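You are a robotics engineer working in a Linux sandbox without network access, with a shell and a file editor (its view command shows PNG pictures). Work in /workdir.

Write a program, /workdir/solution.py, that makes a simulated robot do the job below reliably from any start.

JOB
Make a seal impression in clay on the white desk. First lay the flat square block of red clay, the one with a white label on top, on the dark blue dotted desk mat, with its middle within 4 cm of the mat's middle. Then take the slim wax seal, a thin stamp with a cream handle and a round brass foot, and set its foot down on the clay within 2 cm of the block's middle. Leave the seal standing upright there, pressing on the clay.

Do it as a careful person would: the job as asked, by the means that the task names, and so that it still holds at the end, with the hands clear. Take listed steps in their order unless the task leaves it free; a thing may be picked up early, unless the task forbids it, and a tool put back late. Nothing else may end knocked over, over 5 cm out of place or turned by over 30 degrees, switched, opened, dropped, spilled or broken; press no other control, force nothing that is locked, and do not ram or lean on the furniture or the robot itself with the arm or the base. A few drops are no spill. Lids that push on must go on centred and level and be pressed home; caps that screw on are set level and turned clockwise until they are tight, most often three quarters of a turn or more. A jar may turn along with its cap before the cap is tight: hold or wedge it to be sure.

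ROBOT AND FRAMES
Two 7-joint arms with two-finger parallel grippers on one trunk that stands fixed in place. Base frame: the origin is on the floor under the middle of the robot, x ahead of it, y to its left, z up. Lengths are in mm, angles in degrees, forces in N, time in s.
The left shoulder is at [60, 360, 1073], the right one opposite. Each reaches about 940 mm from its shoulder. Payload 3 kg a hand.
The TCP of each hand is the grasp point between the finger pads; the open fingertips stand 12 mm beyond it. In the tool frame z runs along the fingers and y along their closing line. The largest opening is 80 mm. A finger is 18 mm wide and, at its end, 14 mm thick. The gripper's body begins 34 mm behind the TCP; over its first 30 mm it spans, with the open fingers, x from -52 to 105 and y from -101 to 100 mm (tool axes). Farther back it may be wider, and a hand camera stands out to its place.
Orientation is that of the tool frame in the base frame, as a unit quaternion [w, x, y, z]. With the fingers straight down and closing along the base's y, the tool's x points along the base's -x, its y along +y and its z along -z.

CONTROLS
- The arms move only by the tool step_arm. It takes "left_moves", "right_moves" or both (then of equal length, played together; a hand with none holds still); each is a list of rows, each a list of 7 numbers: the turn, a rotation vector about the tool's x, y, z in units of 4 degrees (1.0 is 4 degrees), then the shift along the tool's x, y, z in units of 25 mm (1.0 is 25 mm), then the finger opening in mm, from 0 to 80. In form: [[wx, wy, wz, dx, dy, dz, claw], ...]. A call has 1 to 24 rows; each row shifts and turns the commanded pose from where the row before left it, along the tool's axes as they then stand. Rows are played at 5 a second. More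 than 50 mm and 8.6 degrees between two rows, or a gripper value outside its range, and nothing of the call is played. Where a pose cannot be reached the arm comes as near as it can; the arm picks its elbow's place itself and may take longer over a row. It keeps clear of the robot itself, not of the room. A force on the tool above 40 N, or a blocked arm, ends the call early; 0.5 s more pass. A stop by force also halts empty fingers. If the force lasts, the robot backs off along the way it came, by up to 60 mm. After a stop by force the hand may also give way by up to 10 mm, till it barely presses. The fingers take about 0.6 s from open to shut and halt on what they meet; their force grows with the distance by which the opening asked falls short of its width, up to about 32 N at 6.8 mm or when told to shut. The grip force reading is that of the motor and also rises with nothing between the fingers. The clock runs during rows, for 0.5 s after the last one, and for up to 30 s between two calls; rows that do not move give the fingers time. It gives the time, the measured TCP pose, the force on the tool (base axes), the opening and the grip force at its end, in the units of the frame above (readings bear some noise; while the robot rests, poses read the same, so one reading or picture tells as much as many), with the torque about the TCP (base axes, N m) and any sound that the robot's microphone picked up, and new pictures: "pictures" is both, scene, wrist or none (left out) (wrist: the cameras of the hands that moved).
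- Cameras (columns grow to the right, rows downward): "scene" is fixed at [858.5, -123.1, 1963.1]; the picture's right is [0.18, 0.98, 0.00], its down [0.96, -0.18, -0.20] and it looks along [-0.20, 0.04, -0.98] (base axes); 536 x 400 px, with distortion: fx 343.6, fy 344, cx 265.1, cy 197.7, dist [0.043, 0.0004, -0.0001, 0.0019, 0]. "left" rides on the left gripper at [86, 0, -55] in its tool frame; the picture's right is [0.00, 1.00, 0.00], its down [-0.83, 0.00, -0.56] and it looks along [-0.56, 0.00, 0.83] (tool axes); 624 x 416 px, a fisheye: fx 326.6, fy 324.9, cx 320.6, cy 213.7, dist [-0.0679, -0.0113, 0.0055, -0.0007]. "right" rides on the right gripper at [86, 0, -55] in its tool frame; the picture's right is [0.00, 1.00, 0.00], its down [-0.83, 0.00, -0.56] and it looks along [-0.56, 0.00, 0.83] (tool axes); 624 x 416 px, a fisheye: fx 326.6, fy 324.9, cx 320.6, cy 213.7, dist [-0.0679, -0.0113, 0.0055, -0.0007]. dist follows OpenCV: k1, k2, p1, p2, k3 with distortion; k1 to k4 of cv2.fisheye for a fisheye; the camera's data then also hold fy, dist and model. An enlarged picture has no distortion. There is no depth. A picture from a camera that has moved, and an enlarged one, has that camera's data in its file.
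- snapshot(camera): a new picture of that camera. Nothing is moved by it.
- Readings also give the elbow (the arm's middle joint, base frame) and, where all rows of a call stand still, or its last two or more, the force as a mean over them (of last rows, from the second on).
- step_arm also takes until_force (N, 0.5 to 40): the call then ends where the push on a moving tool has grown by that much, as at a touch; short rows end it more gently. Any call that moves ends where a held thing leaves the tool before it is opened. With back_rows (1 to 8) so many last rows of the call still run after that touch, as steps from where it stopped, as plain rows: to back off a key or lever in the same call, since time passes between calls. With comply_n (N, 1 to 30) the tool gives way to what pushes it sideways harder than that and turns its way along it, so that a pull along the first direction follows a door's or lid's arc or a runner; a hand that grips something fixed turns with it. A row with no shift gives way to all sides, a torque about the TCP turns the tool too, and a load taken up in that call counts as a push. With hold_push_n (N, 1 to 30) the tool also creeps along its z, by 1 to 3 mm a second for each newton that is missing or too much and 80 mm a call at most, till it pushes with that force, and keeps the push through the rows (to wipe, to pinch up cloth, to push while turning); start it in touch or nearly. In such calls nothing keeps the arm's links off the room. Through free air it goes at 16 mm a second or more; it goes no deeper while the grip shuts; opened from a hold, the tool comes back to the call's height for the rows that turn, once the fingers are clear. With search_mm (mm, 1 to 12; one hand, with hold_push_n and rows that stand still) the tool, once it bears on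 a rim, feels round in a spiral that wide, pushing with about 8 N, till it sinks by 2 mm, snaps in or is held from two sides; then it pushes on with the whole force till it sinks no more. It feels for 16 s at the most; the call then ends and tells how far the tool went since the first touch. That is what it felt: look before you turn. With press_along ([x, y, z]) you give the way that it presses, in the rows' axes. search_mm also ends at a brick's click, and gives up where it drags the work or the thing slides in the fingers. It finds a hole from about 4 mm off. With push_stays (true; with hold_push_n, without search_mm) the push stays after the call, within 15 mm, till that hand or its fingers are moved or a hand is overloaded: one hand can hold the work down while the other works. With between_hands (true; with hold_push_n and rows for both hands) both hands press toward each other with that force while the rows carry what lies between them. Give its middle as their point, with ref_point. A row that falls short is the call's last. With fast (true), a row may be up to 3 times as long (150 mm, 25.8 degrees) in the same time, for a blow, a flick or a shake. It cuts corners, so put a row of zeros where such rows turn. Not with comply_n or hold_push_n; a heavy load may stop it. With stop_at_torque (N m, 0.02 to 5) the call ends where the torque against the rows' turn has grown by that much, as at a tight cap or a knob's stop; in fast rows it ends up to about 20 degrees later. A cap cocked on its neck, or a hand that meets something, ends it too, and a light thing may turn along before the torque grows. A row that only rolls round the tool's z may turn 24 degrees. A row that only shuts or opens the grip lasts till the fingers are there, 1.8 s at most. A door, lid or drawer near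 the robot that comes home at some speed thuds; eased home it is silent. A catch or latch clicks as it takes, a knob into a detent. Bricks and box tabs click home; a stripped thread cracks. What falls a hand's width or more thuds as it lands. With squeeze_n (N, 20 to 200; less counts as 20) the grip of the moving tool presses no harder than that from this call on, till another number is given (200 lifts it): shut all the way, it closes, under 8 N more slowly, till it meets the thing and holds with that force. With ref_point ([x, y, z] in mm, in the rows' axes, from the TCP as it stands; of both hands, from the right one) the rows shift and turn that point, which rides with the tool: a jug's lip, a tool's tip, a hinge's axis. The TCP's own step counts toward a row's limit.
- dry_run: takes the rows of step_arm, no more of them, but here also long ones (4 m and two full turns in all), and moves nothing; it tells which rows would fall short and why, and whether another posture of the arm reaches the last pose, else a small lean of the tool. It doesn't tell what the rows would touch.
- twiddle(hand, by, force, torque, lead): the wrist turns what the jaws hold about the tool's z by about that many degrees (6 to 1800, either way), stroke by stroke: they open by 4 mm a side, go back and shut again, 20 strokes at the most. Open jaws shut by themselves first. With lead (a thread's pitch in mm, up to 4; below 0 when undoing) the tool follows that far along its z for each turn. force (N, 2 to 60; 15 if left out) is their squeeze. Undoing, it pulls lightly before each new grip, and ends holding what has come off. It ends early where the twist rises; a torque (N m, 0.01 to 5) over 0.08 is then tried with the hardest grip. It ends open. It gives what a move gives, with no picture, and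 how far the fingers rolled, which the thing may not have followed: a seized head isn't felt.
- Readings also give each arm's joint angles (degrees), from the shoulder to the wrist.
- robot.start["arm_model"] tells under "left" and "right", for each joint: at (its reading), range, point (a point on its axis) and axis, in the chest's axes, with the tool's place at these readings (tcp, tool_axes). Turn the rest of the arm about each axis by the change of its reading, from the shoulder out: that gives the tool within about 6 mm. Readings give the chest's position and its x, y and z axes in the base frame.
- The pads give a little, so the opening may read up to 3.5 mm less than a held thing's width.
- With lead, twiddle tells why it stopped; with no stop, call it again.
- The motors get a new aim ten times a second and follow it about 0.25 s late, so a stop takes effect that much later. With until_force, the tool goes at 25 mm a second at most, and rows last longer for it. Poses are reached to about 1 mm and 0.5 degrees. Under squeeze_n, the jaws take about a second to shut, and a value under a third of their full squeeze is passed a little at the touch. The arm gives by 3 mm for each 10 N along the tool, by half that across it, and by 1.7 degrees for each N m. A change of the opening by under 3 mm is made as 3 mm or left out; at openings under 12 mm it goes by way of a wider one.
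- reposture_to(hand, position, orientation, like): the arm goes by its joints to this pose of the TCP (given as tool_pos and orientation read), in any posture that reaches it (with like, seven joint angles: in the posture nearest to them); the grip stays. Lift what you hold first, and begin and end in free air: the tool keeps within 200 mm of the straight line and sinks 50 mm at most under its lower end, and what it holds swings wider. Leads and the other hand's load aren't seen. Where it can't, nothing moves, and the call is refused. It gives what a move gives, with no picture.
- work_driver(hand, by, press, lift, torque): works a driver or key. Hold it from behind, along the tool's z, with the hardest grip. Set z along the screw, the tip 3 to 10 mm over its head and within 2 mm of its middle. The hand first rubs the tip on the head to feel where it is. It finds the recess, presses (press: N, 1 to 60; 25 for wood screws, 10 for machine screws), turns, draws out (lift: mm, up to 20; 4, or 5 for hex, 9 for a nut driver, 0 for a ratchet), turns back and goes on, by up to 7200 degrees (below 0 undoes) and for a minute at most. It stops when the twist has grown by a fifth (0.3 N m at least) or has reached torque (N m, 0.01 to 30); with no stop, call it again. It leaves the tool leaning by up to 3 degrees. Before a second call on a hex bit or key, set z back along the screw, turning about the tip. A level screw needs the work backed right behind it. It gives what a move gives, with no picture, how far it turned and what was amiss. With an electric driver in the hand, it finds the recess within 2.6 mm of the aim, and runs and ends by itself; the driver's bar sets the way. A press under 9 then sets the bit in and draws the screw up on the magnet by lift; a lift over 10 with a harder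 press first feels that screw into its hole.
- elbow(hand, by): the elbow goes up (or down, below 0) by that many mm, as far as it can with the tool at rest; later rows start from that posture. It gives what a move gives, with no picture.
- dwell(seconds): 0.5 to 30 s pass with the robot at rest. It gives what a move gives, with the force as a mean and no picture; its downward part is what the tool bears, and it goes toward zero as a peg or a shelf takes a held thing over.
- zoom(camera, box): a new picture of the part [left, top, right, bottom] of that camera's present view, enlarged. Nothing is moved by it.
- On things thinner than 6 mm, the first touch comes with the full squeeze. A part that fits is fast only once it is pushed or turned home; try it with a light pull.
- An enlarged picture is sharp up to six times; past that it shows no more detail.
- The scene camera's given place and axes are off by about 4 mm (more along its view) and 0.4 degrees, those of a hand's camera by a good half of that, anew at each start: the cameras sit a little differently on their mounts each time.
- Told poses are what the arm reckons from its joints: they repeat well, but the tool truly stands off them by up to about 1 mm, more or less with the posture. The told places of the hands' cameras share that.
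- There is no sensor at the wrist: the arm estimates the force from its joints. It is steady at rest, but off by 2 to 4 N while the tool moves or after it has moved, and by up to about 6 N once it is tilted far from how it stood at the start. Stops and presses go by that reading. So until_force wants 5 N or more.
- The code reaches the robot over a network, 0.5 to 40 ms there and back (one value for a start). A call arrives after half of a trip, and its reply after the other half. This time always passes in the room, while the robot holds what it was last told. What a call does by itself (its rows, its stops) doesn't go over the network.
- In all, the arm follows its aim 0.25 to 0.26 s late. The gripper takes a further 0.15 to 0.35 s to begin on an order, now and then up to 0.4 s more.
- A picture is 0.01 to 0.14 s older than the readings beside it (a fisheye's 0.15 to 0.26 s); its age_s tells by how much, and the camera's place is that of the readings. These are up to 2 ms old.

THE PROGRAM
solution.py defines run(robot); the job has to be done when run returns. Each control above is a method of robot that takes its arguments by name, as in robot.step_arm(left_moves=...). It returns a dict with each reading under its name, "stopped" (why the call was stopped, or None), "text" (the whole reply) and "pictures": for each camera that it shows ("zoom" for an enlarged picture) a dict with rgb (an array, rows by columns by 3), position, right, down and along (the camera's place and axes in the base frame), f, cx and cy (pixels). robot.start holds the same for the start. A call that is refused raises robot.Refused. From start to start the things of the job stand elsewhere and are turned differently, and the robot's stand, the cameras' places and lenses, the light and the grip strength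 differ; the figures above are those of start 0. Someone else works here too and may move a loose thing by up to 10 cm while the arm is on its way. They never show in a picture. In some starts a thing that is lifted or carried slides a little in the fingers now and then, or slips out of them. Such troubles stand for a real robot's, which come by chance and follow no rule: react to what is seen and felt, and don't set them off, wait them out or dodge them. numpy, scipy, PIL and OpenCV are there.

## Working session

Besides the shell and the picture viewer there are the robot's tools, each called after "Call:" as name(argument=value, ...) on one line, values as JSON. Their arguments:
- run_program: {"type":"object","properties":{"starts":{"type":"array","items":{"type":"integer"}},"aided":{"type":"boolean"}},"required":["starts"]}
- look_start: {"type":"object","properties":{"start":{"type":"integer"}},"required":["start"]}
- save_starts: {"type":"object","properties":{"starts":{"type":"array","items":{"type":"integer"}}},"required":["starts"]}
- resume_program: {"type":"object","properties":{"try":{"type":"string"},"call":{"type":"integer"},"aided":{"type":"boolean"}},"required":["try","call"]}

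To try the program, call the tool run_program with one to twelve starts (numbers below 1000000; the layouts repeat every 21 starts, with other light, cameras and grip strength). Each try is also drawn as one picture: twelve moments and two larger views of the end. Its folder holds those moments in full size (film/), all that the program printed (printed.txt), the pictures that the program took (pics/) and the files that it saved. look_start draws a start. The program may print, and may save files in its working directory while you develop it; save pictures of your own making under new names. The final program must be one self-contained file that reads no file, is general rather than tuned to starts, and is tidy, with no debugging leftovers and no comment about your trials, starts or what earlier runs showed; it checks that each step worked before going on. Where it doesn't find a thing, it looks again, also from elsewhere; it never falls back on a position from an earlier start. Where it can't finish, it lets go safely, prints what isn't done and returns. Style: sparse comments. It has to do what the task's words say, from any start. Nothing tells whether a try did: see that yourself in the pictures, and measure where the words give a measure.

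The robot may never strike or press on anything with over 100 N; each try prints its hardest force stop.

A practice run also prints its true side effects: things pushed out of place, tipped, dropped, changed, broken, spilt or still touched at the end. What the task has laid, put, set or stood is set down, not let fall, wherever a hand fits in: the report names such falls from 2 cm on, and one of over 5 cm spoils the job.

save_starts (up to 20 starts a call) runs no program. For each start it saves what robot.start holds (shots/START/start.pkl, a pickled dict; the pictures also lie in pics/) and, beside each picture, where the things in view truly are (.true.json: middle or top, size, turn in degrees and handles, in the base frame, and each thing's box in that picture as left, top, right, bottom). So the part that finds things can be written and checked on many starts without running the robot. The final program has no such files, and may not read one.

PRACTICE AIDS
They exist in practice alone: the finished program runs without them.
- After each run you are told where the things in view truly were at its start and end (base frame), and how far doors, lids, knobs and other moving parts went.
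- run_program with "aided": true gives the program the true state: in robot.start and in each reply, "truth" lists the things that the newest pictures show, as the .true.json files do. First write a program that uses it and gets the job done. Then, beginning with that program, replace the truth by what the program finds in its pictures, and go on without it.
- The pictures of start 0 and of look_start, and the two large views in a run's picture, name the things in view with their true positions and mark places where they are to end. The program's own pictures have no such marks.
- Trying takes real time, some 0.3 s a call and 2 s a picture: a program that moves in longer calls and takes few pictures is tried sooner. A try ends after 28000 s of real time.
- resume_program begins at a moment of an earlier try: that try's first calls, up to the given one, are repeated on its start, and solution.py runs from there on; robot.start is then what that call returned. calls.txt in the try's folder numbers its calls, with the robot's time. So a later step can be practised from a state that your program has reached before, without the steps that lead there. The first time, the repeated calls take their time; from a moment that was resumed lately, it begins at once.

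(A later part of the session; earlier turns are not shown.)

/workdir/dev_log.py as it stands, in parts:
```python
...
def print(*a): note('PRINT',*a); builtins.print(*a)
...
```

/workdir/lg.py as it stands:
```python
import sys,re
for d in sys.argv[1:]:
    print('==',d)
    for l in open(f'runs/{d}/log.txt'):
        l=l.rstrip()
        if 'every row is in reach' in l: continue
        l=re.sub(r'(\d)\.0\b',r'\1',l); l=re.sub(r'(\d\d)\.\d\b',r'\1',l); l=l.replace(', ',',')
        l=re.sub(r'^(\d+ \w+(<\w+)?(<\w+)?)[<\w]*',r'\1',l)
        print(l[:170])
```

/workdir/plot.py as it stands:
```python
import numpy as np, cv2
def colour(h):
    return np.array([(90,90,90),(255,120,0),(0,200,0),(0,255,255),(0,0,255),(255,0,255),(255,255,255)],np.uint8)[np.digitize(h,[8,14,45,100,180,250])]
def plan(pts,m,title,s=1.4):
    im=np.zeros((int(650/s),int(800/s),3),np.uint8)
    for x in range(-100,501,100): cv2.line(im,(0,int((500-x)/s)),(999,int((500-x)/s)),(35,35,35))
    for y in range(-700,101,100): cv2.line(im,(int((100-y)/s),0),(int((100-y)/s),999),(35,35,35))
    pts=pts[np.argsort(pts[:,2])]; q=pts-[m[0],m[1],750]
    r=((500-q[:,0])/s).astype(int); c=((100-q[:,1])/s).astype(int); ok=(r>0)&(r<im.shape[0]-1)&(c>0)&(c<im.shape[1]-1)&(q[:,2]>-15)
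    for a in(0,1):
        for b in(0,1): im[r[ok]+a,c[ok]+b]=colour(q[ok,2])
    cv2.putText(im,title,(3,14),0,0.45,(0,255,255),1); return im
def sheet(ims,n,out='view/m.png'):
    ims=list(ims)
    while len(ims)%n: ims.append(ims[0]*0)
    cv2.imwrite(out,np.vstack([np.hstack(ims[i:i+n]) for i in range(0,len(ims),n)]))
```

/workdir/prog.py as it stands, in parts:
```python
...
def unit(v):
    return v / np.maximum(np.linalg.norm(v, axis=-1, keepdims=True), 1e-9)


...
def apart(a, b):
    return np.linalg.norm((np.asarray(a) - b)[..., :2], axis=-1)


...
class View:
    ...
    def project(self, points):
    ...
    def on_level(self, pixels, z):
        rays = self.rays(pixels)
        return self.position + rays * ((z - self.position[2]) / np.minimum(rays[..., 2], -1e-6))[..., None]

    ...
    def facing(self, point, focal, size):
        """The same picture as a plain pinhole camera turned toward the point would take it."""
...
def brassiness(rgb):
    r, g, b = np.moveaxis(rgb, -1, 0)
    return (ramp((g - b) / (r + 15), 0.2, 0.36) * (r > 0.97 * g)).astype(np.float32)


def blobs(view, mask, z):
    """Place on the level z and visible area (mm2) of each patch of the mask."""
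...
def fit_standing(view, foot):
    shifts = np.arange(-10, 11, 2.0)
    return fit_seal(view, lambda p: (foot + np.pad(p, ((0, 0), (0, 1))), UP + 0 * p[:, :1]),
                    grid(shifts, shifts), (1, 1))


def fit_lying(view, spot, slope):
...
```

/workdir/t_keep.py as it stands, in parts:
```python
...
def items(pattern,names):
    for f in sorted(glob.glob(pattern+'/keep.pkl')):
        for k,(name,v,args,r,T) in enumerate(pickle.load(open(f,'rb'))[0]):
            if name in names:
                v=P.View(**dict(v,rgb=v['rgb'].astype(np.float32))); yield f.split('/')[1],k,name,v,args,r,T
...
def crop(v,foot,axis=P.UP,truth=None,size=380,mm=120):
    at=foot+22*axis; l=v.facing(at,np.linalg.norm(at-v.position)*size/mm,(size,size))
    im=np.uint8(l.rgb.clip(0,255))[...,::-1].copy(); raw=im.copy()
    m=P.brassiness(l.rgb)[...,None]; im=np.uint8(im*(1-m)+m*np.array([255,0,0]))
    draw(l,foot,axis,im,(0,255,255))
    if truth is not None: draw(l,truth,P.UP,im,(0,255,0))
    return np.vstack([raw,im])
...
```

```bash
cd /workdir && python lg.py 029_start1003 | sed -n '45,125p'
```

```text
36 move<withdraw 60 r [637,-120,812] [25,33,-0.2] F [0.8,-1.1,0.3] w 79  clay[641,-119,761]y-65.0t0 wax [641,261,790]y149.0t0
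37 move<travel<withdraw 63 r [458,-380,989] [0.1,-0.1,0.2] F [-1,0.3,0.4] w 79  clay[641,-119,761]y-65.0t0 wax [641,261,790]y149.0t0
38 locate_mat snapshot clay[641,-119,761]y-65.0t0 wax [641,261,790]y149.0t0
    find_mat [[636,-125,750],0] 0.2
    find_clay [[643,-114,753],25] 0.1
39 views<search zoom clay[641,-119,761]y-65.0t0 wax [641,261,790]y149.0t0
    find_clay [[642,-115,753],25] 0
    find_seal None 0
40 views<search zoom clay[641,-119,761]y-65.0t0 wax [641,261,790]y149.0t0
    find_clay None 0
    find_seal None 0
41 views<search zoom clay[641,-119,761]y-65.0t0 wax [641,261,790]y149.0t0
    find_clay None 0
    find_seal None 0
42 views<search zoom clay[641,-119,761]y-65.0t0 wax [641,261,790]y149.0t0
    find_clay [[642,-114,753],25] 0
    find_seal None 0
43 move<travel<views 66 l [596,273,989] [180,0.2,-0.1] F [-1.9,-0.9,0.6] w 79  clay[641,-119,761]y-65.0t0 wax [641,261,790]y149.0t0
44 look<views<search 67 l [596,273,989] [180,0.1,-0.1] F [-1.8,-1.1,0.4] w 79  clay[641,-119,761]y-65.0t0 wax [641,261,790]y149.0t0
    find_clay [[639,-119,753],27] 0.1
    find_seal [[640,262,750],[0,0,1]] 0.2
45 move<travel<withdraw 69 l [459,380,989] [180,0.1,-0.1] F [0.2,-0.8,-0.3] w 79  clay[641,-119,761]y-65.0t0 wax [641,261,790]y149.0t0
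    choose 65 ([640,262,814,170,-15,0],[640,262,814,170,-15,0],253) 0.5
    choose 65 ([640,262,814,170,-15,0],[640,262,814,170,-15,0],253) 0.1
48 move<travel<close_in 72 l [587,270,914] [170,-15,0.4] F [-1.3,-0.1,0.3] w 79  clay[641,-119,761]y-65.0t0 wax [641,261,790]y149.0t0
49 look<close_in<move_seal 73 l [586,271,914] [170,-15,0.4] F [-1.2,-0.2,0.3] w 79  clay[641,-119,761]y-65.0t0 wax [641,261,790]y149.0t0
    find_seal [[630,262,762],[1,-0.1,0]] 0.2
    choose 4 ([614,221,914,250,-15,0.4],[614,221,914,250,-15,0.4],251) 0.7
51 move<true_camera<close_in 76 l [613,221,914] [250,-15,-0] F [-0.4,0.2,-1.1] w 79  clay[641,-119,761]y-65.0t0 wax [641,261,790]y149.0t0
52 look<true_camera<close_in 77 l [613,221,914] [250,-15,-0.1] F [-0.2,0.2,-0.7] w 79  clay[641,-119,761]y-65.0t0 wax [641,261,790]y149.0t0
    find_seal [[639,257,750],[0,0,1]] 0.2
    choose 20 ([701,259,765,174,-10,0],[701,259,765,174,-10,0],180) 0.6
54 move<travel<close_in 81 l [646,268,865] [174,-10,-0.1] F [-1.3,-1,0.1] w 79  clay[641,-119,761]y-65.0t0 wax [641,261,790]y149.0t0
55 move<close_in<move_seal 82 l [691,259,803] [174,-10,0.3] F [-2.1,0.3,0.9] w 79  clay[641,-119,761]y-65.0t0 wax [641,261,790]y149.0t0
56 look<close_in<move_seal 83 l [691,260,804] [174,-10,0.3] F [-1.9,0.1,0.7] w 79  clay[641,-119,761]y-65.0t0 wax [641,261,790]y149.0t0
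    find_seal [[637,268,762],[1,0,0]] 0.2
57 move<take<move_seal 84 l [690,263,803] [174,-9.6,-0.2] F [-0.5,-0.5,0.2] w 79  clay[641,-119,761]y-65.0t0 wax [641,261,790]y149.0t0
58 move<feel<take 86 l [701,261,765] [174,-10,-0.2] F [-1.3,-1.1,1.6] w 79  clay[641,-119,761]y-65.0t0 wax [641,261,790]y149.0t0
59 look<take<move_seal 87 l [701,261,765] [174,-10,-0.2] F [-1.4,-1.2,1.2] w 79  clay[641,-119,761]y-65.0t0 wax [641,261,790]y149.0t0
    find_seal [[635,268,762],[1,-0.1,0]] 0.2
60 grip<take<move_seal 89 l [701,261,765] [174,-10,-0.2] F [-1.4,-1.2,1.2] w 0  clay[641,-119,761]y-65.0t0 wax [641,261,790]y149.0t0
61 grip<take<move_seal 91 l [701,261,765] [174,-10,-0.2] F [-1.5,-1.3,1.3] w 79  clay[641,-119,761]y-65.0t0 wax [641,261,790]y149.0t0
PRINT Setback: the fingers didn't get a proper hold
62 move<withdraw 92 l [701,261,807] [174,-10,-0.2] F [-1.3,0.4,-0.7] w 79  clay[641,-119,761]y-65.0t0 wax [641,261,790]y149.0t0
63 move<travel<withdraw 95 l [459,379,989] [173,-0.1,0.3] F [-1.6,-0.1,-0.1] w 79  clay[641,-119,761]y-65.0t0 wax [641,261,790]y149.0t0
64 locate_mat snapshot clay[641,-119,761]y-65.0t0 wax [641,261,790]y149.0t0
    find_mat [[636,-124,750],-0.3] 0.2
    find_clay [[643,-114,753],25] 0.1
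65 views<search zoom clay[641,-119,761]y-65.0t0 wax [641,261,790]y149.0t0
    find_clay [[642,-115,753],25] 0
    find_seal None 0
66 views<search zoom clay[641,-119,761]y-65.0t0 wax [641,261,790]y149.0t0
    find_clay None 0
    find_seal None 0
67 views<search zoom clay[641,-119,761]y-65.0t0 wax [641,261,790]y149.0t0
    find_clay None 0
    find_seal None 0
68 views<search zoom clay[641,-119,761]y-65.0t0 wax [641,261,790]y149.0t0
    find_clay [[642,-114,753],25] 0.1
    find_seal None 0
69 move<travel<views 98 l [599,275,989] [180,-0.1,-0.3] F [-1.2,0.9,0.2] w 79  clay[641,-119,761]y-65.0t0 wax [641,261,790]y149.0t0
70 look<views<search 99 l [599,275,989] [180,-0.1,-0.3] F [-1.1,0.7,0.1] w 79  clay[641,-119,761]y-65.0t0 wax [641,261,790]y149.0t0
    find_clay [[645,-112,753],27] 0.1
    find_seal [[646,266,750],[0,0,1]] 0.2
71 move<travel<withdraw 101 l [459,380,990] [179,0.2,0.2] F [-0.7,-1.3,-0.7] w 79  clay[641,-119,761]y-65.0t0 wax [641,261,790]y149.0t0
    choose 65 ([646,266,814,171,-15,0],[646,266,814,171,-15,0],249) 0.4
    choose 65 ([646,266,814,171,-15,0],[646,266,814,171,-15,0],249) 0.1
74 move<travel<close_in 104 l [593,274,913] [171,-15,-0.1] F [-0.8,0.1,0.1] w 79  clay[641,-119,761]y-65.0t0 wax [641,261,790]y149.0t0
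75 look<close_in<move_seal 105 l [593,275,913] [171,-15,-0.2] F [-0.6,0.2,-0.1] w 79  clay[641,-119,761]y-65.0t0 wax [641,261,790]y149.0t0
    find_seal [[643,265,750],[0,0,1]] 0.2
    choose 65 ([643,265,814,170,-15,0],[643,265,814,170,-15,0],252) 0.6
77 move<close_in<move_seal 107 l [633,266,851] [171,-15,-0.1] F [-1.1,0,0.2] w 79  clay[641,-119,761]y-65.0t0 wax [641,261,790]y149.0t0
78 look<close_in<move_seal 108 l [632,266,852] [171,-15,-0.2] F [-1.1,0,-0.3] w 79  clay[641,-119,761]y-65.0t0 wax [641,261,790]y149.0t0
    find_seal [[647,265,750],[0,0,1]] 0.2
79 move<take<move_seal 109 l [637,267,852] [171,-14,0.3] F [-1.8,0.1,0.1] w 79  clay[641,-119,761]y-65.0t0 wax [641,261,790]y149.0t0
80 move<feel<take 111 l [648,265,813] [170,-15,-0.1] F [-0.8,0.1,1.6] w 79  clay[641,-119,761]y-65.0t0 wax [641,261,790]y149.0t0
81 look<take<move_seal 112 l [648,265,813] [170,-15,-0.1] F [-0.9,0,1.8] w 79  clay[641,-119,761]y-65.0t0 wax [641,261,790]y149.0t0
    find_seal [[645,265,750],[0,0,1]] 0.2
82 grip<take<move_seal 114 l [648,265,813] [170,-15,-0.1] F [-0.9,0,1.7] w 19  clay[641,-119,761]y-65.0t0 wax [641,264,791]y149.0t4
    choose 7 ([647,223,840,164,-15,-0.1],[645,-113,816,141,-15,-0.1],127) 0.4
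84 move<carry<carry_seal 118 l [647,-112,860] [141,-15,-0.2] F [-2.2,0.7,-0.6] w 19  clay[641,-119,761]y-65.0t0 wax [640,-111,837]y120.0t4
```

```bash
cd /workdir && python lg.py 029_start1006 | sed -n '42,150p'
```

```text
    find_clay [[644,-15,753],-24] 0
    find_seal None 0
33 views<search zoom clay[639,-19,761]y155.0t0 wax [614,333,790]y-139.0t0
    find_clay [[645,-11,753],-27] 0
    find_seal [[619,337,750],[0,0,1]] 0.2
    choose 65 ([619,337,814,177,-15,0],[619,337,814,177,-15,0],226) 0.7
    choose 65 ([619,337,814,177,-15,0],[619,337,814,177,-15,0],226) 0.1
36 move<travel<close_in 58 l [564,340,913] [177,-15,0.2] F [0,-1.4,0.7] w 80  clay[639,-19,761]y155.0t0 wax [614,333,790]y-139.0t0
37 look<close_in<move_seal 59 l [564,339,913] [177,-14,0.1] F [0.2,-1.4,0.6] w 80  clay[639,-19,761]y155.0t0 wax [614,333,790]y-139.0t0
    find_seal [[601,332,762],[1,0,0]] 0.2
    choose 4 ([588,298,913,257,-14,0.1],[588,298,913,257,-14,0.1],248) 0.6
39 move<true_camera<close_in 62 l [587,297,914] [257,-15,0] F [1,-0.3,0] w 80  clay[639,-19,761]y155.0t0 wax [614,333,790]y-139.0t0
40 look<true_camera<close_in 63 l [587,298,914] [257,-15,0.1] F [1.1,-0.2,0] w 80  clay[639,-19,761]y155.0t0 wax [614,333,790]y-139.0t0
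    find_seal [[612,330,750],[0,0,1]] 0.2
    choose 20 ([672,339,765,180,-10,0],[672,339,765,180,-10,0],176) 0.5
42 move<travel<close_in 67 l [617,341,864] [180,-9.8,0.2] F [-0.3,-1.5,0.1] w 80  clay[639,-19,761]y155.0t0 wax [614,333,790]y-139.0t0
43 move<close_in<move_seal 68 l [661,339,804] [180,-10,0.1] F [0.7,0.2,-0.1] w 80  clay[639,-19,761]y155.0t0 wax [614,333,790]y-139.0t0
44 look<close_in<move_seal 69 l [661,339,804] [180,-10,0] F [0.5,0.1,-1.1] w 80  clay[639,-19,761]y155.0t0 wax [614,333,790]y-139.0t0
    find_seal [[618,338,750],[0,0,1]] 0.2
45 move<close_in<move_seal 71 l [617,341,865] [180,-10,-0.2] F [-0.6,-1.9,-1.6] w 80  clay[639,-19,761]y155.0t0 wax [614,333,790]y-139.0t0
    choose 65 ([618,338,814,177,-15,0],[618,338,814,177,-15,0],227) 0.1
47 move<travel<close_in 72 l [563,340,914] [177,-14,0.2] F [0.2,-0.7,-1] w 80  clay[639,-19,761]y155.0t0 wax [614,333,790]y-139.0t0
48 look<close_in<move_seal 73 l [563,339,914] [177,-14,0.2] F [0.1,-0.6,-0.8] w 80  clay[639,-19,761]y155.0t0 wax [614,333,790]y-139.0t0
    find_seal [[608,339,762],[1,-0,0]] 0.2
    choose 20 ([672,338,765,179,-10,0],[672,338,765,179,-10,0],176) 0.6
50 move<travel<close_in 75 l [616,340,865] [180,-9.9,-0.1] F [0.1,0.3,0.7] w 80  clay[639,-19,761]y155.0t0 wax [614,333,790]y-139.0t0
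51 move<close_in<move_seal 77 l [662,338,804] [179,-9.9,-0.1] F [0.8,0.1,0.3] w 80  clay[639,-19,761]y155.0t0 wax [614,333,790]y-139.0t0
52 look<close_in<move_seal 78 l [662,338,804] [179,-10,-0.1] F [0.8,0.1,-0.4] w 80  clay[639,-19,761]y155.0t0 wax [614,333,790]y-139.0t0
    find_seal [[618,338,750],[0,0,1]] 0.2
53 move<close_in<move_seal 79 l [618,340,865] [179,-10,0.4] F [1.4,-0.6,-1.2] w 80  clay[639,-19,761]y155.0t0 wax [614,333,790]y-139.0t0
    choose 65 ([618,338,814,177,-15,0],[618,338,814,177,-15,0],227) 0.4
55 move<travel<close_in 81 l [563,341,914] [177,-15,-0.2] F [0.4,-0.9,-0.1] w 80  clay[639,-19,761]y155.0t0 wax [614,333,790]y-139.0t0
56 look<close_in<move_seal 82 l [563,341,914] [177,-15,-0.2] F [0.5,-0.9,-0.1] w 80  clay[639,-19,761]y155.0t0 wax [614,333,790]y-139.0t0
    find_seal [[608,338,762],[1,-0,0]] 0.2
    choose 20 ([672,338,765,179,-10,0],[672,338,765,179,-10,0],176) 0.6
58 move<travel<close_in 84 l [617,340,865] [179,-9.9,0.1] F [-0.3,-2.1,-0.9] w 80  clay[639,-19,761]y155.0t0 wax [614,333,790]y-139.0t0
59 move<close_in<move_seal 85 l [662,340,804] [179,-10,-0.2] F [0.4,1,-1.7] w 80  clay[639,-19,761]y155.0t0 wax [614,333,790]y-139.0t0
60 look<close_in<move_seal 86 l [662,339,804] [179,-10,-0.1] F [0.6,1.2,-1.5] w 80  clay[639,-19,761]y155.0t0 wax [614,333,790]y-139.0t0
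    find_seal [[618,338,750],[0,0,1]] 0.2
61 move<close_in<move_seal 88 l [617,339,865] [179,-10,-0.1] F [-0.3,-0.2,-0.2] w 80  clay[639,-19,761]y155.0t0 wax [614,333,790]y-139.0t0
    choose 65 ([618,338,814,177,-15,0],[618,338,814,177,-15,0],227) 0.1
63 move<travel<close_in 90 l [563,341,913] [177,-14,-0.1] F [-0.1,0,0.2] w 80  clay[639,-19,761]y155.0t0 wax [614,333,790]y-139.0t0
64 look<close_in<move_seal 91 l [563,341,913] [177,-14,-0.1] F [-0.1,0,0.2] w 80  clay[639,-19,761]y155.0t0 wax [614,333,790]y-139.0t0
    find_seal [[608,338,762],[1,-0,0]] 0.2
    choose 20 ([672,338,765,179,-10,0],[672,338,765,179,-10,0],176) 0.6
66 move<travel<close_in 93 l [617,339,865] [179,-10,0.3] F [0.7,-0.4,-0.4] w 80  clay[639,-19,761]y155.0t0 wax [614,333,790]y-139.0t0
67 move<close_in<move_seal 94 l [662,339,804] [180,-10,-0.2] F [1.5,1.4,-1] w 80  clay[639,-19,761]y155.0t0 wax [614,333,790]y-139.0t0
68 look<close_in<move_seal 95 l [662,339,804] [180,-10,-0.2] F [1.5,1.4,-1.1] w 80  clay[639,-19,761]y155.0t0 wax [614,333,790]y-139.0t0
    find_seal [[618,338,750],[0,0,1]] 0.2
69 move<close_in<move_seal 96 l [617,340,866] [179,-10,0.1] F [1,0.2,-0.6] w 80  clay[639,-19,761]y155.0t0 wax [614,333,790]y-139.0t0
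    choose 65 ([618,338,814,177,-15,0],[618,338,814,177,-15,0],227) 0.3
71 move<travel<close_in 98 l [563,341,914] [177,-14,-0] F [1.8,-0.5,-0.6] w 80  clay[639,-19,761]y155.0t0 wax [614,333,790]y-139.0t0
72 look<close_in<move_seal 99 l [563,341,914] [177,-14,-0] F [1.7,-0.1,-0.5] w 80  clay[639,-19,761]y155.0t0 wax [614,333,790]y-139.0t0
    find_seal [[608,338,762],[1,-0,0]] 0.2
    choose 20 ([672,338,765,179,-10,0],[672,338,765,179,-10,0],177) 0.6
74 move<travel<close_in 101 l [616,340,865] [179,-9.9,0.2] F [-0.3,-0.1,0.4] w 80  clay[639,-19,761]y155.0t0 wax [614,333,790]y-139.0t0
75 move<close_in<move_seal 102 l [662,338,804] [179,-10,-0.1] F [-1.3,-1.7,-0.5] w 80  clay[639,-19,761]y155.0t0 wax [614,333,790]y-139.0t0
76 look<close_in<move_seal 103 l [662,338,804] [179,-10,-0.1] F [-1.1,-1.5,-1.1] w 80  clay[639,-19,761]y155.0t0 wax [614,333,790]y-139.0t0
    find_seal [[617,338,750],[0,0,1]] 0.2
77 move<close_in<move_seal 105 l [617,341,866] [179,-9.9,0.2] F [1.9,-1.4,-0.5] w 80  clay[639,-19,761]y155.0t0 wax [614,333,790]y-139.0t0
    choose 65 ([617,338,814,177,-15,0],[617,338,814,177,-15,0],227) 0.1
79 move<travel<close_in 106 l [562,340,913] [177,-15,-0.3] F [-0.2,-0.4,-1.8] w 80  clay[639,-19,761]y155.0t0 wax [614,333,790]y-139.0t0
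80 look<close_in<move_seal 107 l [563,340,913] [177,-14,-0.3] F [-0.4,-0.4,-1.8] w 80  clay[639,-19,761]y155.0t0 wax [614,333,790]y-139.0t0
    find_seal [[608,338,762],[1,0,0]] 0.2
    choose 20 ([672,338,765,180,-10,0],[672,338,765,180,-10,0],176) 0.8
82 move<travel<close_in 109 l [616,340,866] [180,-9.9,0] F [0.1,-0.1,-1.3] w 80  clay[639,-19,761]y155.0t0 wax [614,333,790]y-139.0t0
83 move<close_in<move_seal 110 l [662,338,803] [180,-10,0.2] F [-0.4,-1.4,0.4] w 80  clay[639,-19,761]y155.0t0 wax [614,333,790]y-139.0t0
84 look<close_in<move_seal 111 l [662,338,803] [180,-10,0.2] F [-0.3,-1.4,0] w 80  clay[639,-19,761]y155.0t0 wax [614,333,790]y-139.0t0
    find_seal [[618,338,750],[0,0,1]] 0.2
85 move<close_in<move_seal 113 l [617,340,866] [180,-10,0.1] F [-0.2,-0.7,-0.8] w 80  clay[639,-19,761]y155.0t0 wax [614,333,790]y-139.0t0
PRINT Setback: the thing doesn't stay where it is seen
86 move<travel<withdraw 116 l [460,379,990] [180,-0.1,-0.3] F [0.5,-0.2,-0.6] w 80  clay[639,-19,761]y155.0t0 wax [614,333,790]y-139.0t0
87 locate_mat snapshot clay[639,-19,761]y155.0t0 wax [614,333,790]y-139.0t0
    find_mat [[639,-25,750],-0.9] 0.2
    find_clay [[643,-15,753],-24] 0.1
88 views<search zoom clay[639,-19,761]y155.0t0 wax [614,333,790]y-139.0t0
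    find_clay [[644,-15,753],-24] 0
    find_seal None 0
89 views<search zoom clay[639,-19,761]y155.0t0 wax [614,333,790]y-139.0t0
    find_clay [[644,-13,753],-25] 0
    find_seal [[619,338,750],[0,0,1]] 0.2
    choose 65 ([619,338,814,177,-15,0],[619,338,814,177,-15,0],227) 0.8
    choose 65 ([619,338,814,177,-15,0],[619,338,814,177,-15,0],227) 0.1
92 move<travel<close_in 118 l [564,339,913] [177,-14,-0.1] F [1.7,-0.6,1.3] w 80  clay[639,-19,761]y155.0t0 wax [614,333,790]y-139.0t0
93 look<close_in<move_seal 119 l [564,339,913] [177,-14,-0.1] F [1.5,-0.4,1.5] w 80  clay[639,-19,761]y155.0t0 wax [614,333,790]y-139.0t0
    find_seal [[608,338,762],[1,0,0]] 0.2
    choose 20 ([672,339,765,181,-10,0],[672,339,765,181,-10,0],175) 0.7
95 move<travel<close_in 121 l [616,341,865] [181,-9.9,-0.1] F [0.3,-0.3,-0.3] w 80  clay[639,-19,761]y155.0t0 wax [614,333,790]y-139.0t0
96 move<close_in<move_seal 123 l [663,339,805] [181,-10,0.1] F [0.8,-0.5,-1] w 80  clay[639,-19,761]y155.0t0 wax [614,333,790]y-139.0t0
97 look<close_in<move_seal 124 l [662,339,804] [181,-10,0.1] F [1.1,-0.7,-1.5] w 80  clay[639,-19,761]y155.0t0 wax [614,333,790]y-139.0t0
    find_seal [[607,337,762],[1,0.1,0]] 0.3
98 move<take<move_seal 125 l [661,338,804] [181,-10,0.1] F [0.9,-0.3,-1.5] w 80  clay[639,-19,761]y155.0t0 wax [614,333,790]y-139.0t0
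99 move<feel<take 127 l [670,338,765] [180,-9.6,-0.1] F [-0.4,0.2,-0.6] w 80  clay[639,-19,761]y155.0t0 wax [614,333,790]y-139.0t0
100 look<take<move_seal 128 l [670,338,765] [180,-9.6,-0.1] F [-0.1,0,-0.7] w 80  clay[639,-19,761]y155.0t0 wax [614,333,790]y-139.0t0
    find_seal [[608,341,762],[1,-0.1,0]] 0.3
101 grip<take<move_seal 132 l [670,338,765] [180,-9.6,-0.1] F [-0.2,0,-0.7] w 0  clay[639,-19,761]y155.0t0 wax [614,333,790]y-139.0t0
102 grip<take<move_seal 133 l [670,338,765] [180,-9.6,-0.1] F [-0.2,0,-0.6] w 79  clay[639,-19,761]y155.0t0 wax [614,333,790]y-139.0t0
PRINT Setback: the fingers didn't get a proper hold
103 move<withdraw 135 l [670,339,808] [180,-9.6,-0.1] F [-0.1,0.1,-0.3] w 79  clay[639,-19,761]y155.0t0 wax [614,333,790]y-139.0t0
104 move<travel<withdraw 137 l [459,380,989] [180,-0.1,0.3] F [-1,-0.2,-0.3] w 79  clay[639,-19,761]y155.0t0 wax [614,333,790]y-139.0t0
105 locate_mat snapshot clay[639,-19,761]y155.0t0 wax [614,333,790]y-139.0t0
    find_mat [[639,-24,750],-0.9] 0.2
    find_clay [[643,-15,753],-24] 0.1
106 views<search zoom clay[639,-19,761]y155.0t0 wax [614,333,790]y-139.0t0
    find_clay [[644,-15,753],-24] 0
    find_seal None 0
107 views<search zoom clay[639,-19,761]y155.0t0 wax [614,333,790]y-139.0t0
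    find_clay [[644,-12,753],-25] 0.1
    find_seal [[619,337,750],[0,0,1]] 0.2
```

```bash
cd /workdir && ls runs/029_start1003 runs/029_start1003/pics | head -40; cat t_seal.py | head -60; ls *.py; ls runs | wc -l; ls runs/*/keep.pkl | wc -l
```

```text
runs/029_start1003:
calls.txt
film
film.png
keep.pkl
log.txt
pics
printed.txt
solution.py

runs/029_start1003/pics:
000_left.json
000_left.png
000_right.json
000_right.png
000_scene.json
000_scene.png
003_scene.json
003_scene.png
008_right.json
008_right.png
011_right.json
011_right.png
013_right.json
013_right.png
016_right.json
016_right.png
020_right.json
020_right.png
024_right.json
024_right.png
029_right.json
029_right.png
032_right.json
032_right.png
036_right.json
036_right.png
047_scene.json
047_scene.png
048_zoom.json
from geo import *
import prog as P, time, collections,sys
res=collections.defaultdict(list)
t=time.time()
for run,k,tag,cam,p,T,st in records():
    if not(cam=='left' and tag in('slook','spre','sdown','sopen','saway','lsearch','sset','scarry') or tag in('zseal','zleft','zend')): continue
    c=T['clay block']; m=T['dotted desk mat']; mat=P.Slab(np.array([*m['centre'][:2],750.]),0.)
    s=T['wax seal']; v=P.View.of(p); true=np.array(s['centre'])-[0,0,40]; clay=P.Slab(np.array(c['centre'])-[0,0,8],c['yaw'])
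    if tag in('sset','scarry'): f=P.find_held_seal(v,np.array(st['left_tool_pos']),true[2] if tag=='sset' else None)
    else: f=P.find_seal(v,mat,clay)
    if f is None: print(run,k,tag,'None',true,s['tilt']); continue
    e=f.foot-true; sc=P.seal_scores(v,f.foot[None],f.axis[None])[0]
    if tag in('sset','sopen','saway','zend','scarry') and P.apart(true,clay.middle)<20:
        g=P.find_clay(v,mat,clay.middle)
        if g is None: print(run,k,tag,'no clay'); continue
        e-=(g.middle-clay.middle); tag+='-rel'
    res[tag].append([*e,sc])
    if np.linalg.norm(e)>(7 if cam=='left' or 'rel' in tag else 22) or f.axis[2]<0.9: print(run,k,tag,e.round(1),f.axis.round(1),s['tilt'],round(sc,2))
for k,v in res.items(): v=np.array(v); print(k,len(v),v.mean(0).round(1),v.std(0).round(1),np.abs(v).max(0).round(1),v[:,3].min().round(2))
print(time.time()-t)
from t_keep import items
for run,k,name,v,args,r,T in items('runs/009*',('find_held_seal','find_seal')):
    a=[P.Slab(*x) if isinstance(x,tuple) else x for x in args]; f=getattr(P,name)(v,*a)
    if f: print(name,(f.foot-T['wax seal']['centre']+[0,0,40]).round(1))
aided1.py
brief.py
dev_fault.py
dev_log.py
dev_reach.py
dev_survey.py
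geo.py
handview.py
lg.py
mont.py
moves.py
plot.py
prog.py
reach.py
solution.py
summ.py
sweep.py
t_bad.py
t_bad2.py
t_c2.py
t_c3.py
t_c4.py
t_clay.py
t_cover.py
t_dist.py
t_far.py
t_fp.py
t_fp2.py
t_keep.py
t_m2.py
t_mat.py
t_prof.py
t_room.py
t_scene.py
t_seal.py
t_show.py
t_stereo.py
t_wb.py
tile.py
v028.py
95
51
```

```bash
cd /workdir && cat t_keep.py tile.py; cat > t_amb.py <<'E'
import prog as P, numpy as np, cv2, sys
from t_keep import items
tiles=[]
for run,k,name,v,args,r,T in items(sys.argv[1],('find_seal',)):
    if not v.fisheye: continue
    s=T['wax seal']; true=np.array(s['centre'])-[0,0,40]
    if s['tilt']>10: continue
    a=P.fit_standing(v,true); 
    b=P.fit_lying(v,v.on_level(v.project(true+8*P.UP),762),0)
    print(run,k,'stand',round(a[0],2),'lie',round(b[0],2),b[1].axis.round(1),'result',r and r[1].round(1))
    if r is not None and r[1][2]<0.5 or len(tiles)<1:
        f=v.facing(true+40*P.UP,600,(300,400)); im=f.rgb.clip(0,255).astype(np.uint8).copy(); tiles.append(im.copy())
        for seal,col in((a[1],(0,255,0)),(b[1],(255,0,0))):
            side=P.unit(np.cross(seal.axis,seal.foot-v.position))
            for h,rr in P.HANDLE:
                for sg in(-1,1): cv2.circle(im,tuple(f.project(seal.foot+h*seal.axis+sg*rr*side).astype(int)),2,col,-1)
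        tiles[-1]=im
cv2.imwrite('amb.png',np.hstack(tiles[:6])[...,::-1])
E
python t_amb.py 'runs/029*'
```

```text
import pickle,glob,numpy as np,cv2
import prog as P
def items(pattern,names):
    for f in sorted(glob.glob(pattern+'/keep.pkl')):
        for k,(name,v,args,r,T) in enumerate(pickle.load(open(f,'rb'))[0]):
            if name in names:
                v=P.View(**dict(v,rgb=v['rgb'].astype(np.float32))); yield f.split('/')[1],k,name,v,args,r,T
def draw(v,foot,axis,im,c):
    a=np.radians(np.arange(0,360,12)); u=P.unit(np.cross(axis,[0.3,1,0.1])); w=np.cross(axis,u)
    for h,r in((0,12),(8,12),(66,11)):
        q=v.project(foot+h*axis+r*(np.cos(a)[:,None]*u+np.sin(a)[:,None]*w)); cv2.polylines(im,[np.int32(q*16)],True,c,1,cv2.LINE_AA,4)
def crop(v,foot,axis=P.UP,truth=None,size=380,mm=120):
    at=foot+22*axis; l=v.facing(at,np.linalg.norm(at-v.position)*size/mm,(size,size))
    im=np.uint8(l.rgb.clip(0,255))[...,::-1].copy(); raw=im.copy()
    m=P.brassiness(l.rgb)[...,None]; im=np.uint8(im*(1-m)+m*np.array([255,0,0]))
    draw(l,foot,axis,im,(0,255,255))
    if truth is not None: draw(l,truth,P.UP,im,(0,255,0))
    return np.vstack([raw,im])
if __name__=='__main__':
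    import sys,plot
    ims=[]
    for run,k,name,v,args,r,T in items(sys.argv[1],('find_held_seal','find_seal')):
        if r and r[0][2]>760: ims.append(crop(v,*r,truth=np.array(T['wax seal']['centre'])-[0,0,40])); cv2.putText(ims[-1],f'{run} {k}',(3,14),0,0.45,(0,255,255),1)
    plot.sheet(ims[:10],min(5,len(ims)))
import sys,cv2,numpy as np
out=sys.argv[1]; n=int(sys.argv[2]); W=int(sys.argv[3]); fs=sys.argv[4:]
ims=[]
for f in fs:
    im=cv2.imread(f); s=W/im.shape[1]; im=cv2.resize(im,(W,int(im.shape[0]*s)),interpolation=cv2.INTER_AREA if s<1 else cv2.INTER_CUBIC)
    cv2.putText(im,'/'.join(f.split('/')[-3::2])[-34:],(3,14),0,0.45,(0,255,255),1); ims.append(im)
rows=[]
for k in range(0,len(ims),n):
    r=ims[k:k+n]; H=max(i.shape[0] for i in r)
    r=[np.pad(i,((0,H-i.shape[0]),(0,0),(0,0))) for i in r]
    while len(r)<n: r.append(r[0]*0)
    rows.append(np.hstack(r))
cv2.imwrite(out,np.vstack(rows))
029_start1003 19 stand 0.97 lie 0.88 [1.  0.1 0. ] result [0. 0. 1.]
029_start1003 20 stand 1.08 lie 1.28 [ 1.  -0.1  0. ] result [ 1.  -0.1  0. ]
029_start1003 21 stand 1.18 lie 1.11 [0.1 1.  0. ] result [0. 0. 1.]
029_start1003 22 stand 1.23 lie 1.2 [1.  0.1 0. ] result [1. 0. 0.]
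029_start1003 23 stand 1.19 lie 1.39 [ 1.  -0.1  0. ] result [ 1.  -0.1  0. ]
029_start1003 35 stand 1.04 lie 0.95 [1. 0. 0.] result [0. 0. 1.]
029_start1003 36 stand 1.15 lie 1.3 [ 1.  -0.1  0. ] result [0. 0. 1.]
029_start1003 37 stand 1.3 lie 1.29 [ 1.  -0.2  0. ] result [0. 0. 1.]
029_start1003 38 stand 1.53 lie 1.33 [ 1.  -0.2  0. ] result [0. 0. 1.]
029_start1006 12 stand 1.18 lie 1.41 [1. 0. 0.] result [1. 0. 0.]
029_start1006 13 stand 1.52 lie 1.2 [0.3 1.  0. ] result [0. 0. 1.]
029_start1006 14 stand 1.49 lie 1.25 [1. 0. 0.] result [0. 0. 1.]
029_start1006 15 stand 1.19 lie 1.39 [1. 0. 0.] result [ 1. -0.  0.]
029_start1006 16 stand 1.38 lie 1.22 [1. 0. 0.] result [0. 0. 1.]
029_start1006 17 stand 1.2 lie 1.43 [ 1. -0.  0.] result [ 1. -0.  0.]
029_start1006 18 stand 1.54 lie 1.2 [1. 0. 0.] result [0. 0. 1.]
029_start1006 19 stand 1.17 lie 1.41 [ 1. -0.  0.] result [ 1. -0.  0.]
029_start1006 20 stand 1.54 lie 1.24 [1. 0. 0.] result [0. 0. 1.]
029_start1006 21 stand 1.13 lie 1.38 [ 1. -0.  0.] result [ 1. -0.  0.]
029_start1006 22 stand 1.44 lie 1.25 [1. 0. 0.] result [0. 0. 1.]
029_start1006 23 stand 1.22 lie 1.42 [1. 0. 0.] result [1. 0. 0.]
029_start1006 24 stand 1.47 lie 1.24 [1. 0. 0.] result [0. 0. 1.]
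029_start1006 31 stand 1.19 lie 1.37 [1. 0. 0.] result [1. 0. 0.]
029_start1006 32 stand 1.37 lie 1.25 [1.  0.1 0. ] result [1.  0.1 0. ]
029_start1006 33 stand 1.29 lie 1.43 [ 1.  -0.1  0. ] result [ 1.  -0.1  0. ]
029_start1006 40 stand 1.38 lie 1.43 [1. 0. 0.] result [0. 0. 1.]
029_start1006 41 stand 1.28 lie 1.4 [ 1. -0.  0.] result [0. 0. 1.]
029_start1006 42 stand 1.44 lie 1.27 [1. 0. 0.] result [0. 0. 1.]
```

View /workdir/amb.png

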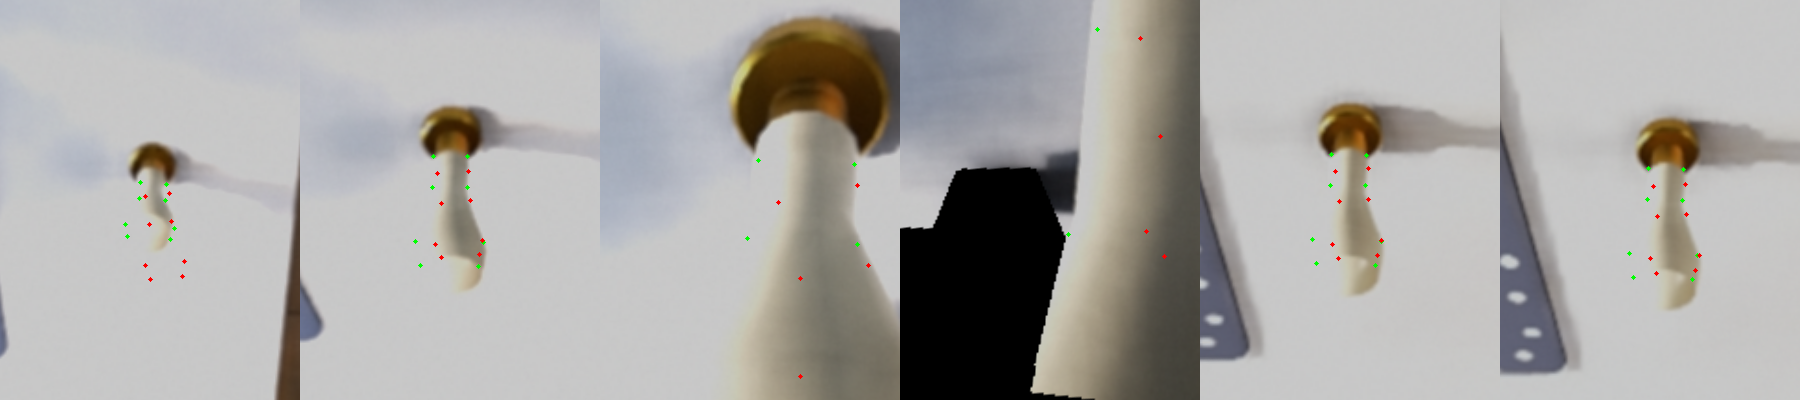

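```bash
cd /workdir && cat > t_z.py <<'E'
import prog as P, numpy as np, cv2, sys, plot
from t_keep import items, crop
ims=[]
for run,k,name,v,args,r,T in items(sys.argv[1],('find_seal',)):
    if v.fisheye: continue
    s=T['wax seal']; true=np.array(s['centre'])-[0,0,40]
    px=v.project(true)
    if not(0<px[0]<v.rgb.shape[1] and 0<px[1]<v.rgb.shape[0]): continue
    bl=[(p.round(),round(a)) for p,a in P.blobs(v,P.brassiness(v.rgb)>0.6,758) if P.apart(p,true)<60]
    a=P.fit_standing(v,bl[0][0]*[1,1,0]+[0,0,true[2]] if bl else true)
    print(run,k,round(a[0],2),bl,r and r[0].round(),true)
    if true[2]<755: ims.append(crop(v,*a[1],size=260))
plot.sheet(ims[:7],min(7,len(ims)))
E
python t_z.py 'runs/029*'; grep -n "def sheet" -A8 plot.py; cat t_fp.py t_scene.py
```

```text
029_start1003 13 0.88 [(array([640., 255., 758.]), 35)] None [641. 261. 750.]
029_start1003 29 0.87 [(array([640., 255., 758.]), 35)] None [641. 261. 750.]
029_start1003 46 1.47 [(array([ 641., -113.,  758.]), 181)] [ 641. -115.  769.] [ 641. -119.  769.]
029_start1006 11 1.51 [(array([623., 335., 758.]), 308)] [620. 338. 750.] [614. 333. 750.]
029_start1006 30 1.52 [(array([624., 334., 758.]), 318)] [620. 338. 750.] [614. 333. 750.]
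029_start1006 39 1.53 [(array([624., 335., 758.]), 319)] [620. 338. 750.] [614. 333. 750.]
029_start1006 52 1.5 [(array([641., -13., 758.]), 260)] [641. -14. 769.] [636. -17. 769.]
13:def sheet(ims,n,out='view/m.png'):
14-    ims=list(ims)
15-    while len(ims)%n: ims.append(ims[0]*0)
16-    cv2.imwrite(out,np.vstack([np.hstack(ims[i:i+n]) for i in range(0,len(ims),n)]))
from geo import *
import prog as P, collections
rec=[]
_f=P.fit_seal
def f(*a):
    r=_f(*a); rec.append(r); return r
P.fit_seal=f
fp=[];tp=collections.defaultdict(list)
for run,k,tag,cam,p,T,st in records():
    if cam=='scene' or tag in('sset','scarry','sdown','sopen','sgrip') or 'wax seal' not in T or 'dotted desk mat' not in T: continue
    c=T['clay block']; m=T['dotted desk mat']; mat=P.Slab(np.array([*m['centre'][:2],750.]),0.)
    s=T['wax seal']; v=P.View.of(p); true=np.array(s['centre'])-[0,0,40]; clay=P.Slab(np.array(c['centre'])-[0,0,8],c['yaw'])
    rec.clear(); P.find_seal(v,mat,clay)
    for sc,se in rec:
        if P.apart(se.foot,true)>45: fp.append((round(sc,2),run,k,tag,cam,(se.foot-mat.middle).round().tolist(),se.axis.round(1).tolist()))
    up=[sc for sc,se in rec if P.apart(se.foot,true)<45 and se.axis[2]>0.9]; ly=[sc for sc,se in rec if P.apart(se.foot,true)<45 and se.axis[2]<0.9]
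    if up and ly: tp[tag].append((max(up),max(up)-max(ly)))
fp.sort(reverse=True); print(len(fp))
for x in fp[:14]: print(x)
for k,v in tp.items(): print(k,len(v),np.min(v,0).round(2),np.mean(v,0).round(2))
from geo import *
import prog as P, plot, glob, sys
bad=[];E=[];C=[]
for i in sorted(int(d.split('/')[1]) for d in glob.glob('shots/*')):
    s,T=load(i); v=P.View.of(s['pictures']['scene']); m=P.find_mat(v); tm=np.array(T['dotted desk mat']['centre'])
    c=P.find_clay(v,P.Slab(np.r_[tm[:2],750.],0.)); tc=T.get('clay block')
    if c is None: print(i,'no clay', tc and tc['centre'])
    elif tc: C.append(c.middle[:2]-tc['centre'][:2])
    if m is not None: E.append([*(m.middle[:2]-tm[:2]),P.wrap(m.yaw,180),*((m.middle[:2]-tm[:2])-(C[-1] if c is not None and tc else 0))])
    if m is None or c is None or np.abs(E[-1][3:]).max()>12:
        print(i,m); im=np.uint8(v.rgb.clip(0,255))[...,::-1].copy(); cv2.putText(im,str(i),(3,24),0,0.8,(0,255,255),2); bad.append(cv2.resize(im,(400,300)))
E=np.array(E); print(len(E),E.mean(0).round(1),E.std(0).round(1),np.abs(E).max(0).round(1)); print(len(C),np.std(C,0),np.abs(C).max(0))
bad and plot.sheet(bad[:16],4)
```

View /workdir/view/m.png

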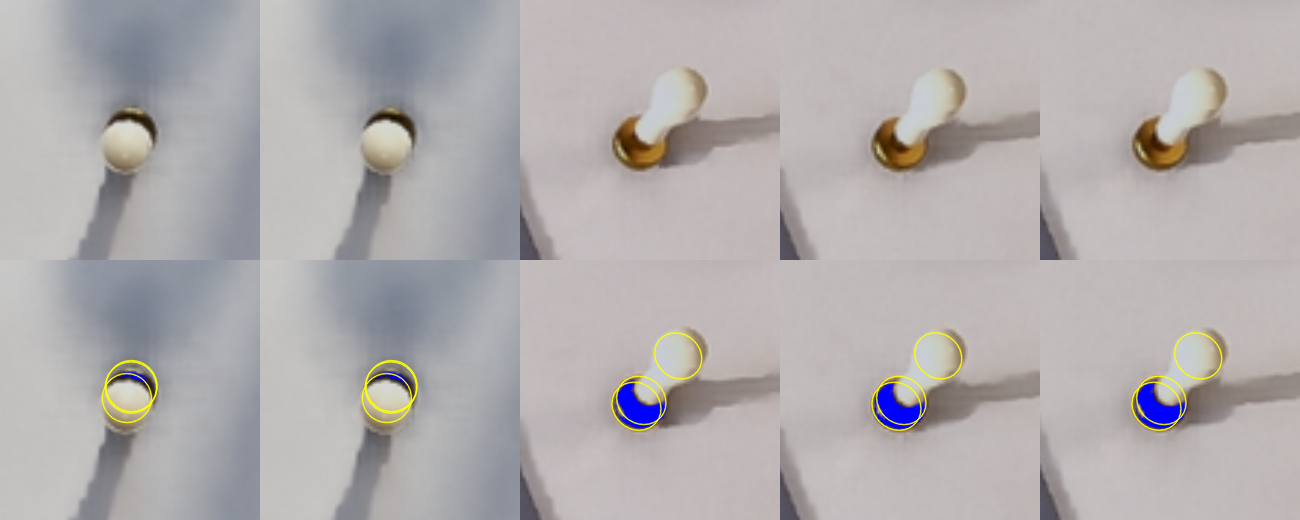

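```bash
cd /workdir && sed -n 1,60p geo.py; cat runs/029_start1003/pics/049_zoom.json | head -c 600
```

```text
import numpy as np, cv2, pickle, json
def project(p,P):
    P=np.asarray(P,float); d=P-np.asarray(p['position'])
    x=d@np.asarray(p['right']); y=d@np.asarray(p['down']); z=d@np.asarray(p['along'])
    k=p.get('dist'); m=p.get('model')
    if m=='fisheye':
        r=np.hypot(x,y); th=np.arctan2(r,z); t2=th*th
        s=th*(1+t2*(k[0]+t2*(k[1]+t2*(k[2]+t2*k[3]))))/np.maximum(r,1e-9)
        a,b=x*s,y*s
    else:
        a,b=x/z,y/z
        if k is not None:
            r2=a*a+b*b; g=1+r2*(k[0]+r2*(k[1]+r2*k[4]))
            a,b=a*g+2*k[2]*a*b+k[3]*(r2+2*a*a), b*g+k[2]*(r2+2*b*b)+2*k[3]*a*b
    return np.stack([p['f']*a+p['cx'],p.get('fy',p['f'])*b+p['cy']],-1)
def ortho(p,x0,x1,y0,y1,z,res):
    xs=np.arange(x1,x0,-res); ys=np.arange(y1,y0,-res)
    X,Y=np.meshgrid(xs,ys,indexing='ij')
    uv=project(p,np.stack([X,Y,np.full_like(X,z)],-1)).astype(np.float32)
    return cv2.remap(p['rgb'],uv[...,0],uv[...,1],cv2.INTER_CUBIC)
def load(i):
    s=pickle.load(open(f'/workdir/shots/{i}/start.pkl','rb'))
    T={}
    for c in ['left','right','scene']:
        for t in json.load(open(f'/workdir/shots/{i}/pics/000_{c}.true.json'))['things']:
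            T[t['name']]=t
    return s,T
import glob
def records(pattern='runs/00[457]*/log.pkl'):
    for f in sorted(glob.glob(pattern)):
        T={}
        for k,(tag,r,st) in enumerate(pickle.load(open(f,'rb'))):
            now={t['name']:t for t in r.get('truth',[])}; T.update(now)
            for cam,p in r['pictures'].items():
                yield f.split('/')[1],k,tag,cam,p,dict(T),st
{"position": [597.1, 134.1, 2169.2], "right": [-0.9998, -0.0218, 0.0], "down": [-0.0215, 0.986, -0.1652], "along": [0.0036, -0.1651, -0.9863], "f": 983.8, "cx": 374.5, "cy": -19.4, "age_s": 0.058}
```

```bash
cd /workdir && timeout 560 python t_fp.py; cat t_fp2.py
```

```text
2
(np.float64(0.8), '005_start10', 2, 'zleft', 'zoom', [-157.0, 164.0, 12.0], [0.4, -0.9, 0.0])
(np.float64(0.39), '005_start10', 2, 'zleft', 'zoom', [-160.0, 164.0, -0.0], [0.0, 0.0, 1.0])
slook 14 [ 1.13 -0.08] [1.34 0.06]
spre 14 [ 1.2  -0.02] [1.45 0.15]
sshut 14 [1.44 0.08] [1.64 0.29]
slift 14 [ 0.89 -0.14] [ 1.05 -0.06]
saway 14 [1.44 0.19] [1.61 0.3 ]
start 29 [ 0.82 -0.29] [1.34 0.09]
zseal 12 [1.29 0.25] [1.49 0.46]
zleft 12 [1.13 0.04] [1.39 0.29]
zend 9 [1.19 0.46] [1.46 0.63]
away 1 [ 0.86 -0.25] [ 0.86 -0.25]
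lsearch 6 [1.09 0.08] [1.31 0.24]
survey 8 [ 0.34 -0.71] [ 0.7  -0.42]
from geo import *
import prog as P, collections, plot
from t_keep import crop
rec=[]
_f=P.fit_seal
def f(*a):
    r=_f(*a); rec.append(r); return r
P.fit_seal=f
fp=[]
for run,k,tag,cam,p,T,st in records():
    if cam=='scene' or tag not in('start','zleft','zseal','spre','slook','look','lsearch') or 'wax seal' not in T or 'dotted desk mat' not in T: continue
    c=T['clay block']; m=T['dotted desk mat']; mat=P.Slab(np.array([*m['centre'][:2],750.]),0.)
    s=T['wax seal']; v=P.View.of(p); true=np.array(s['centre'])-[0,0,40]; clay=P.Slab(np.array(c['centre'])-[0,0,8],c['yaw'])
    rec.clear(); P.find_seal(v,mat,clay)
    for sc,se in rec:
        if P.apart(se.foot,true)>45 and sc>0.7: fp.append((sc,run,tag,crop(v,*se,size=200,mm=200)))
fp.sort(key=lambda f:-f[0]); ims=[]
for sc,run,tag,im in fp[:16]: cv2.putText(im,f'{run} {tag} {sc:.2f}',(3,14),0,0.4,(0,255,255),1); ims.append(im)
print(len(fp)); ims and plot.sheet(ims,8)
```

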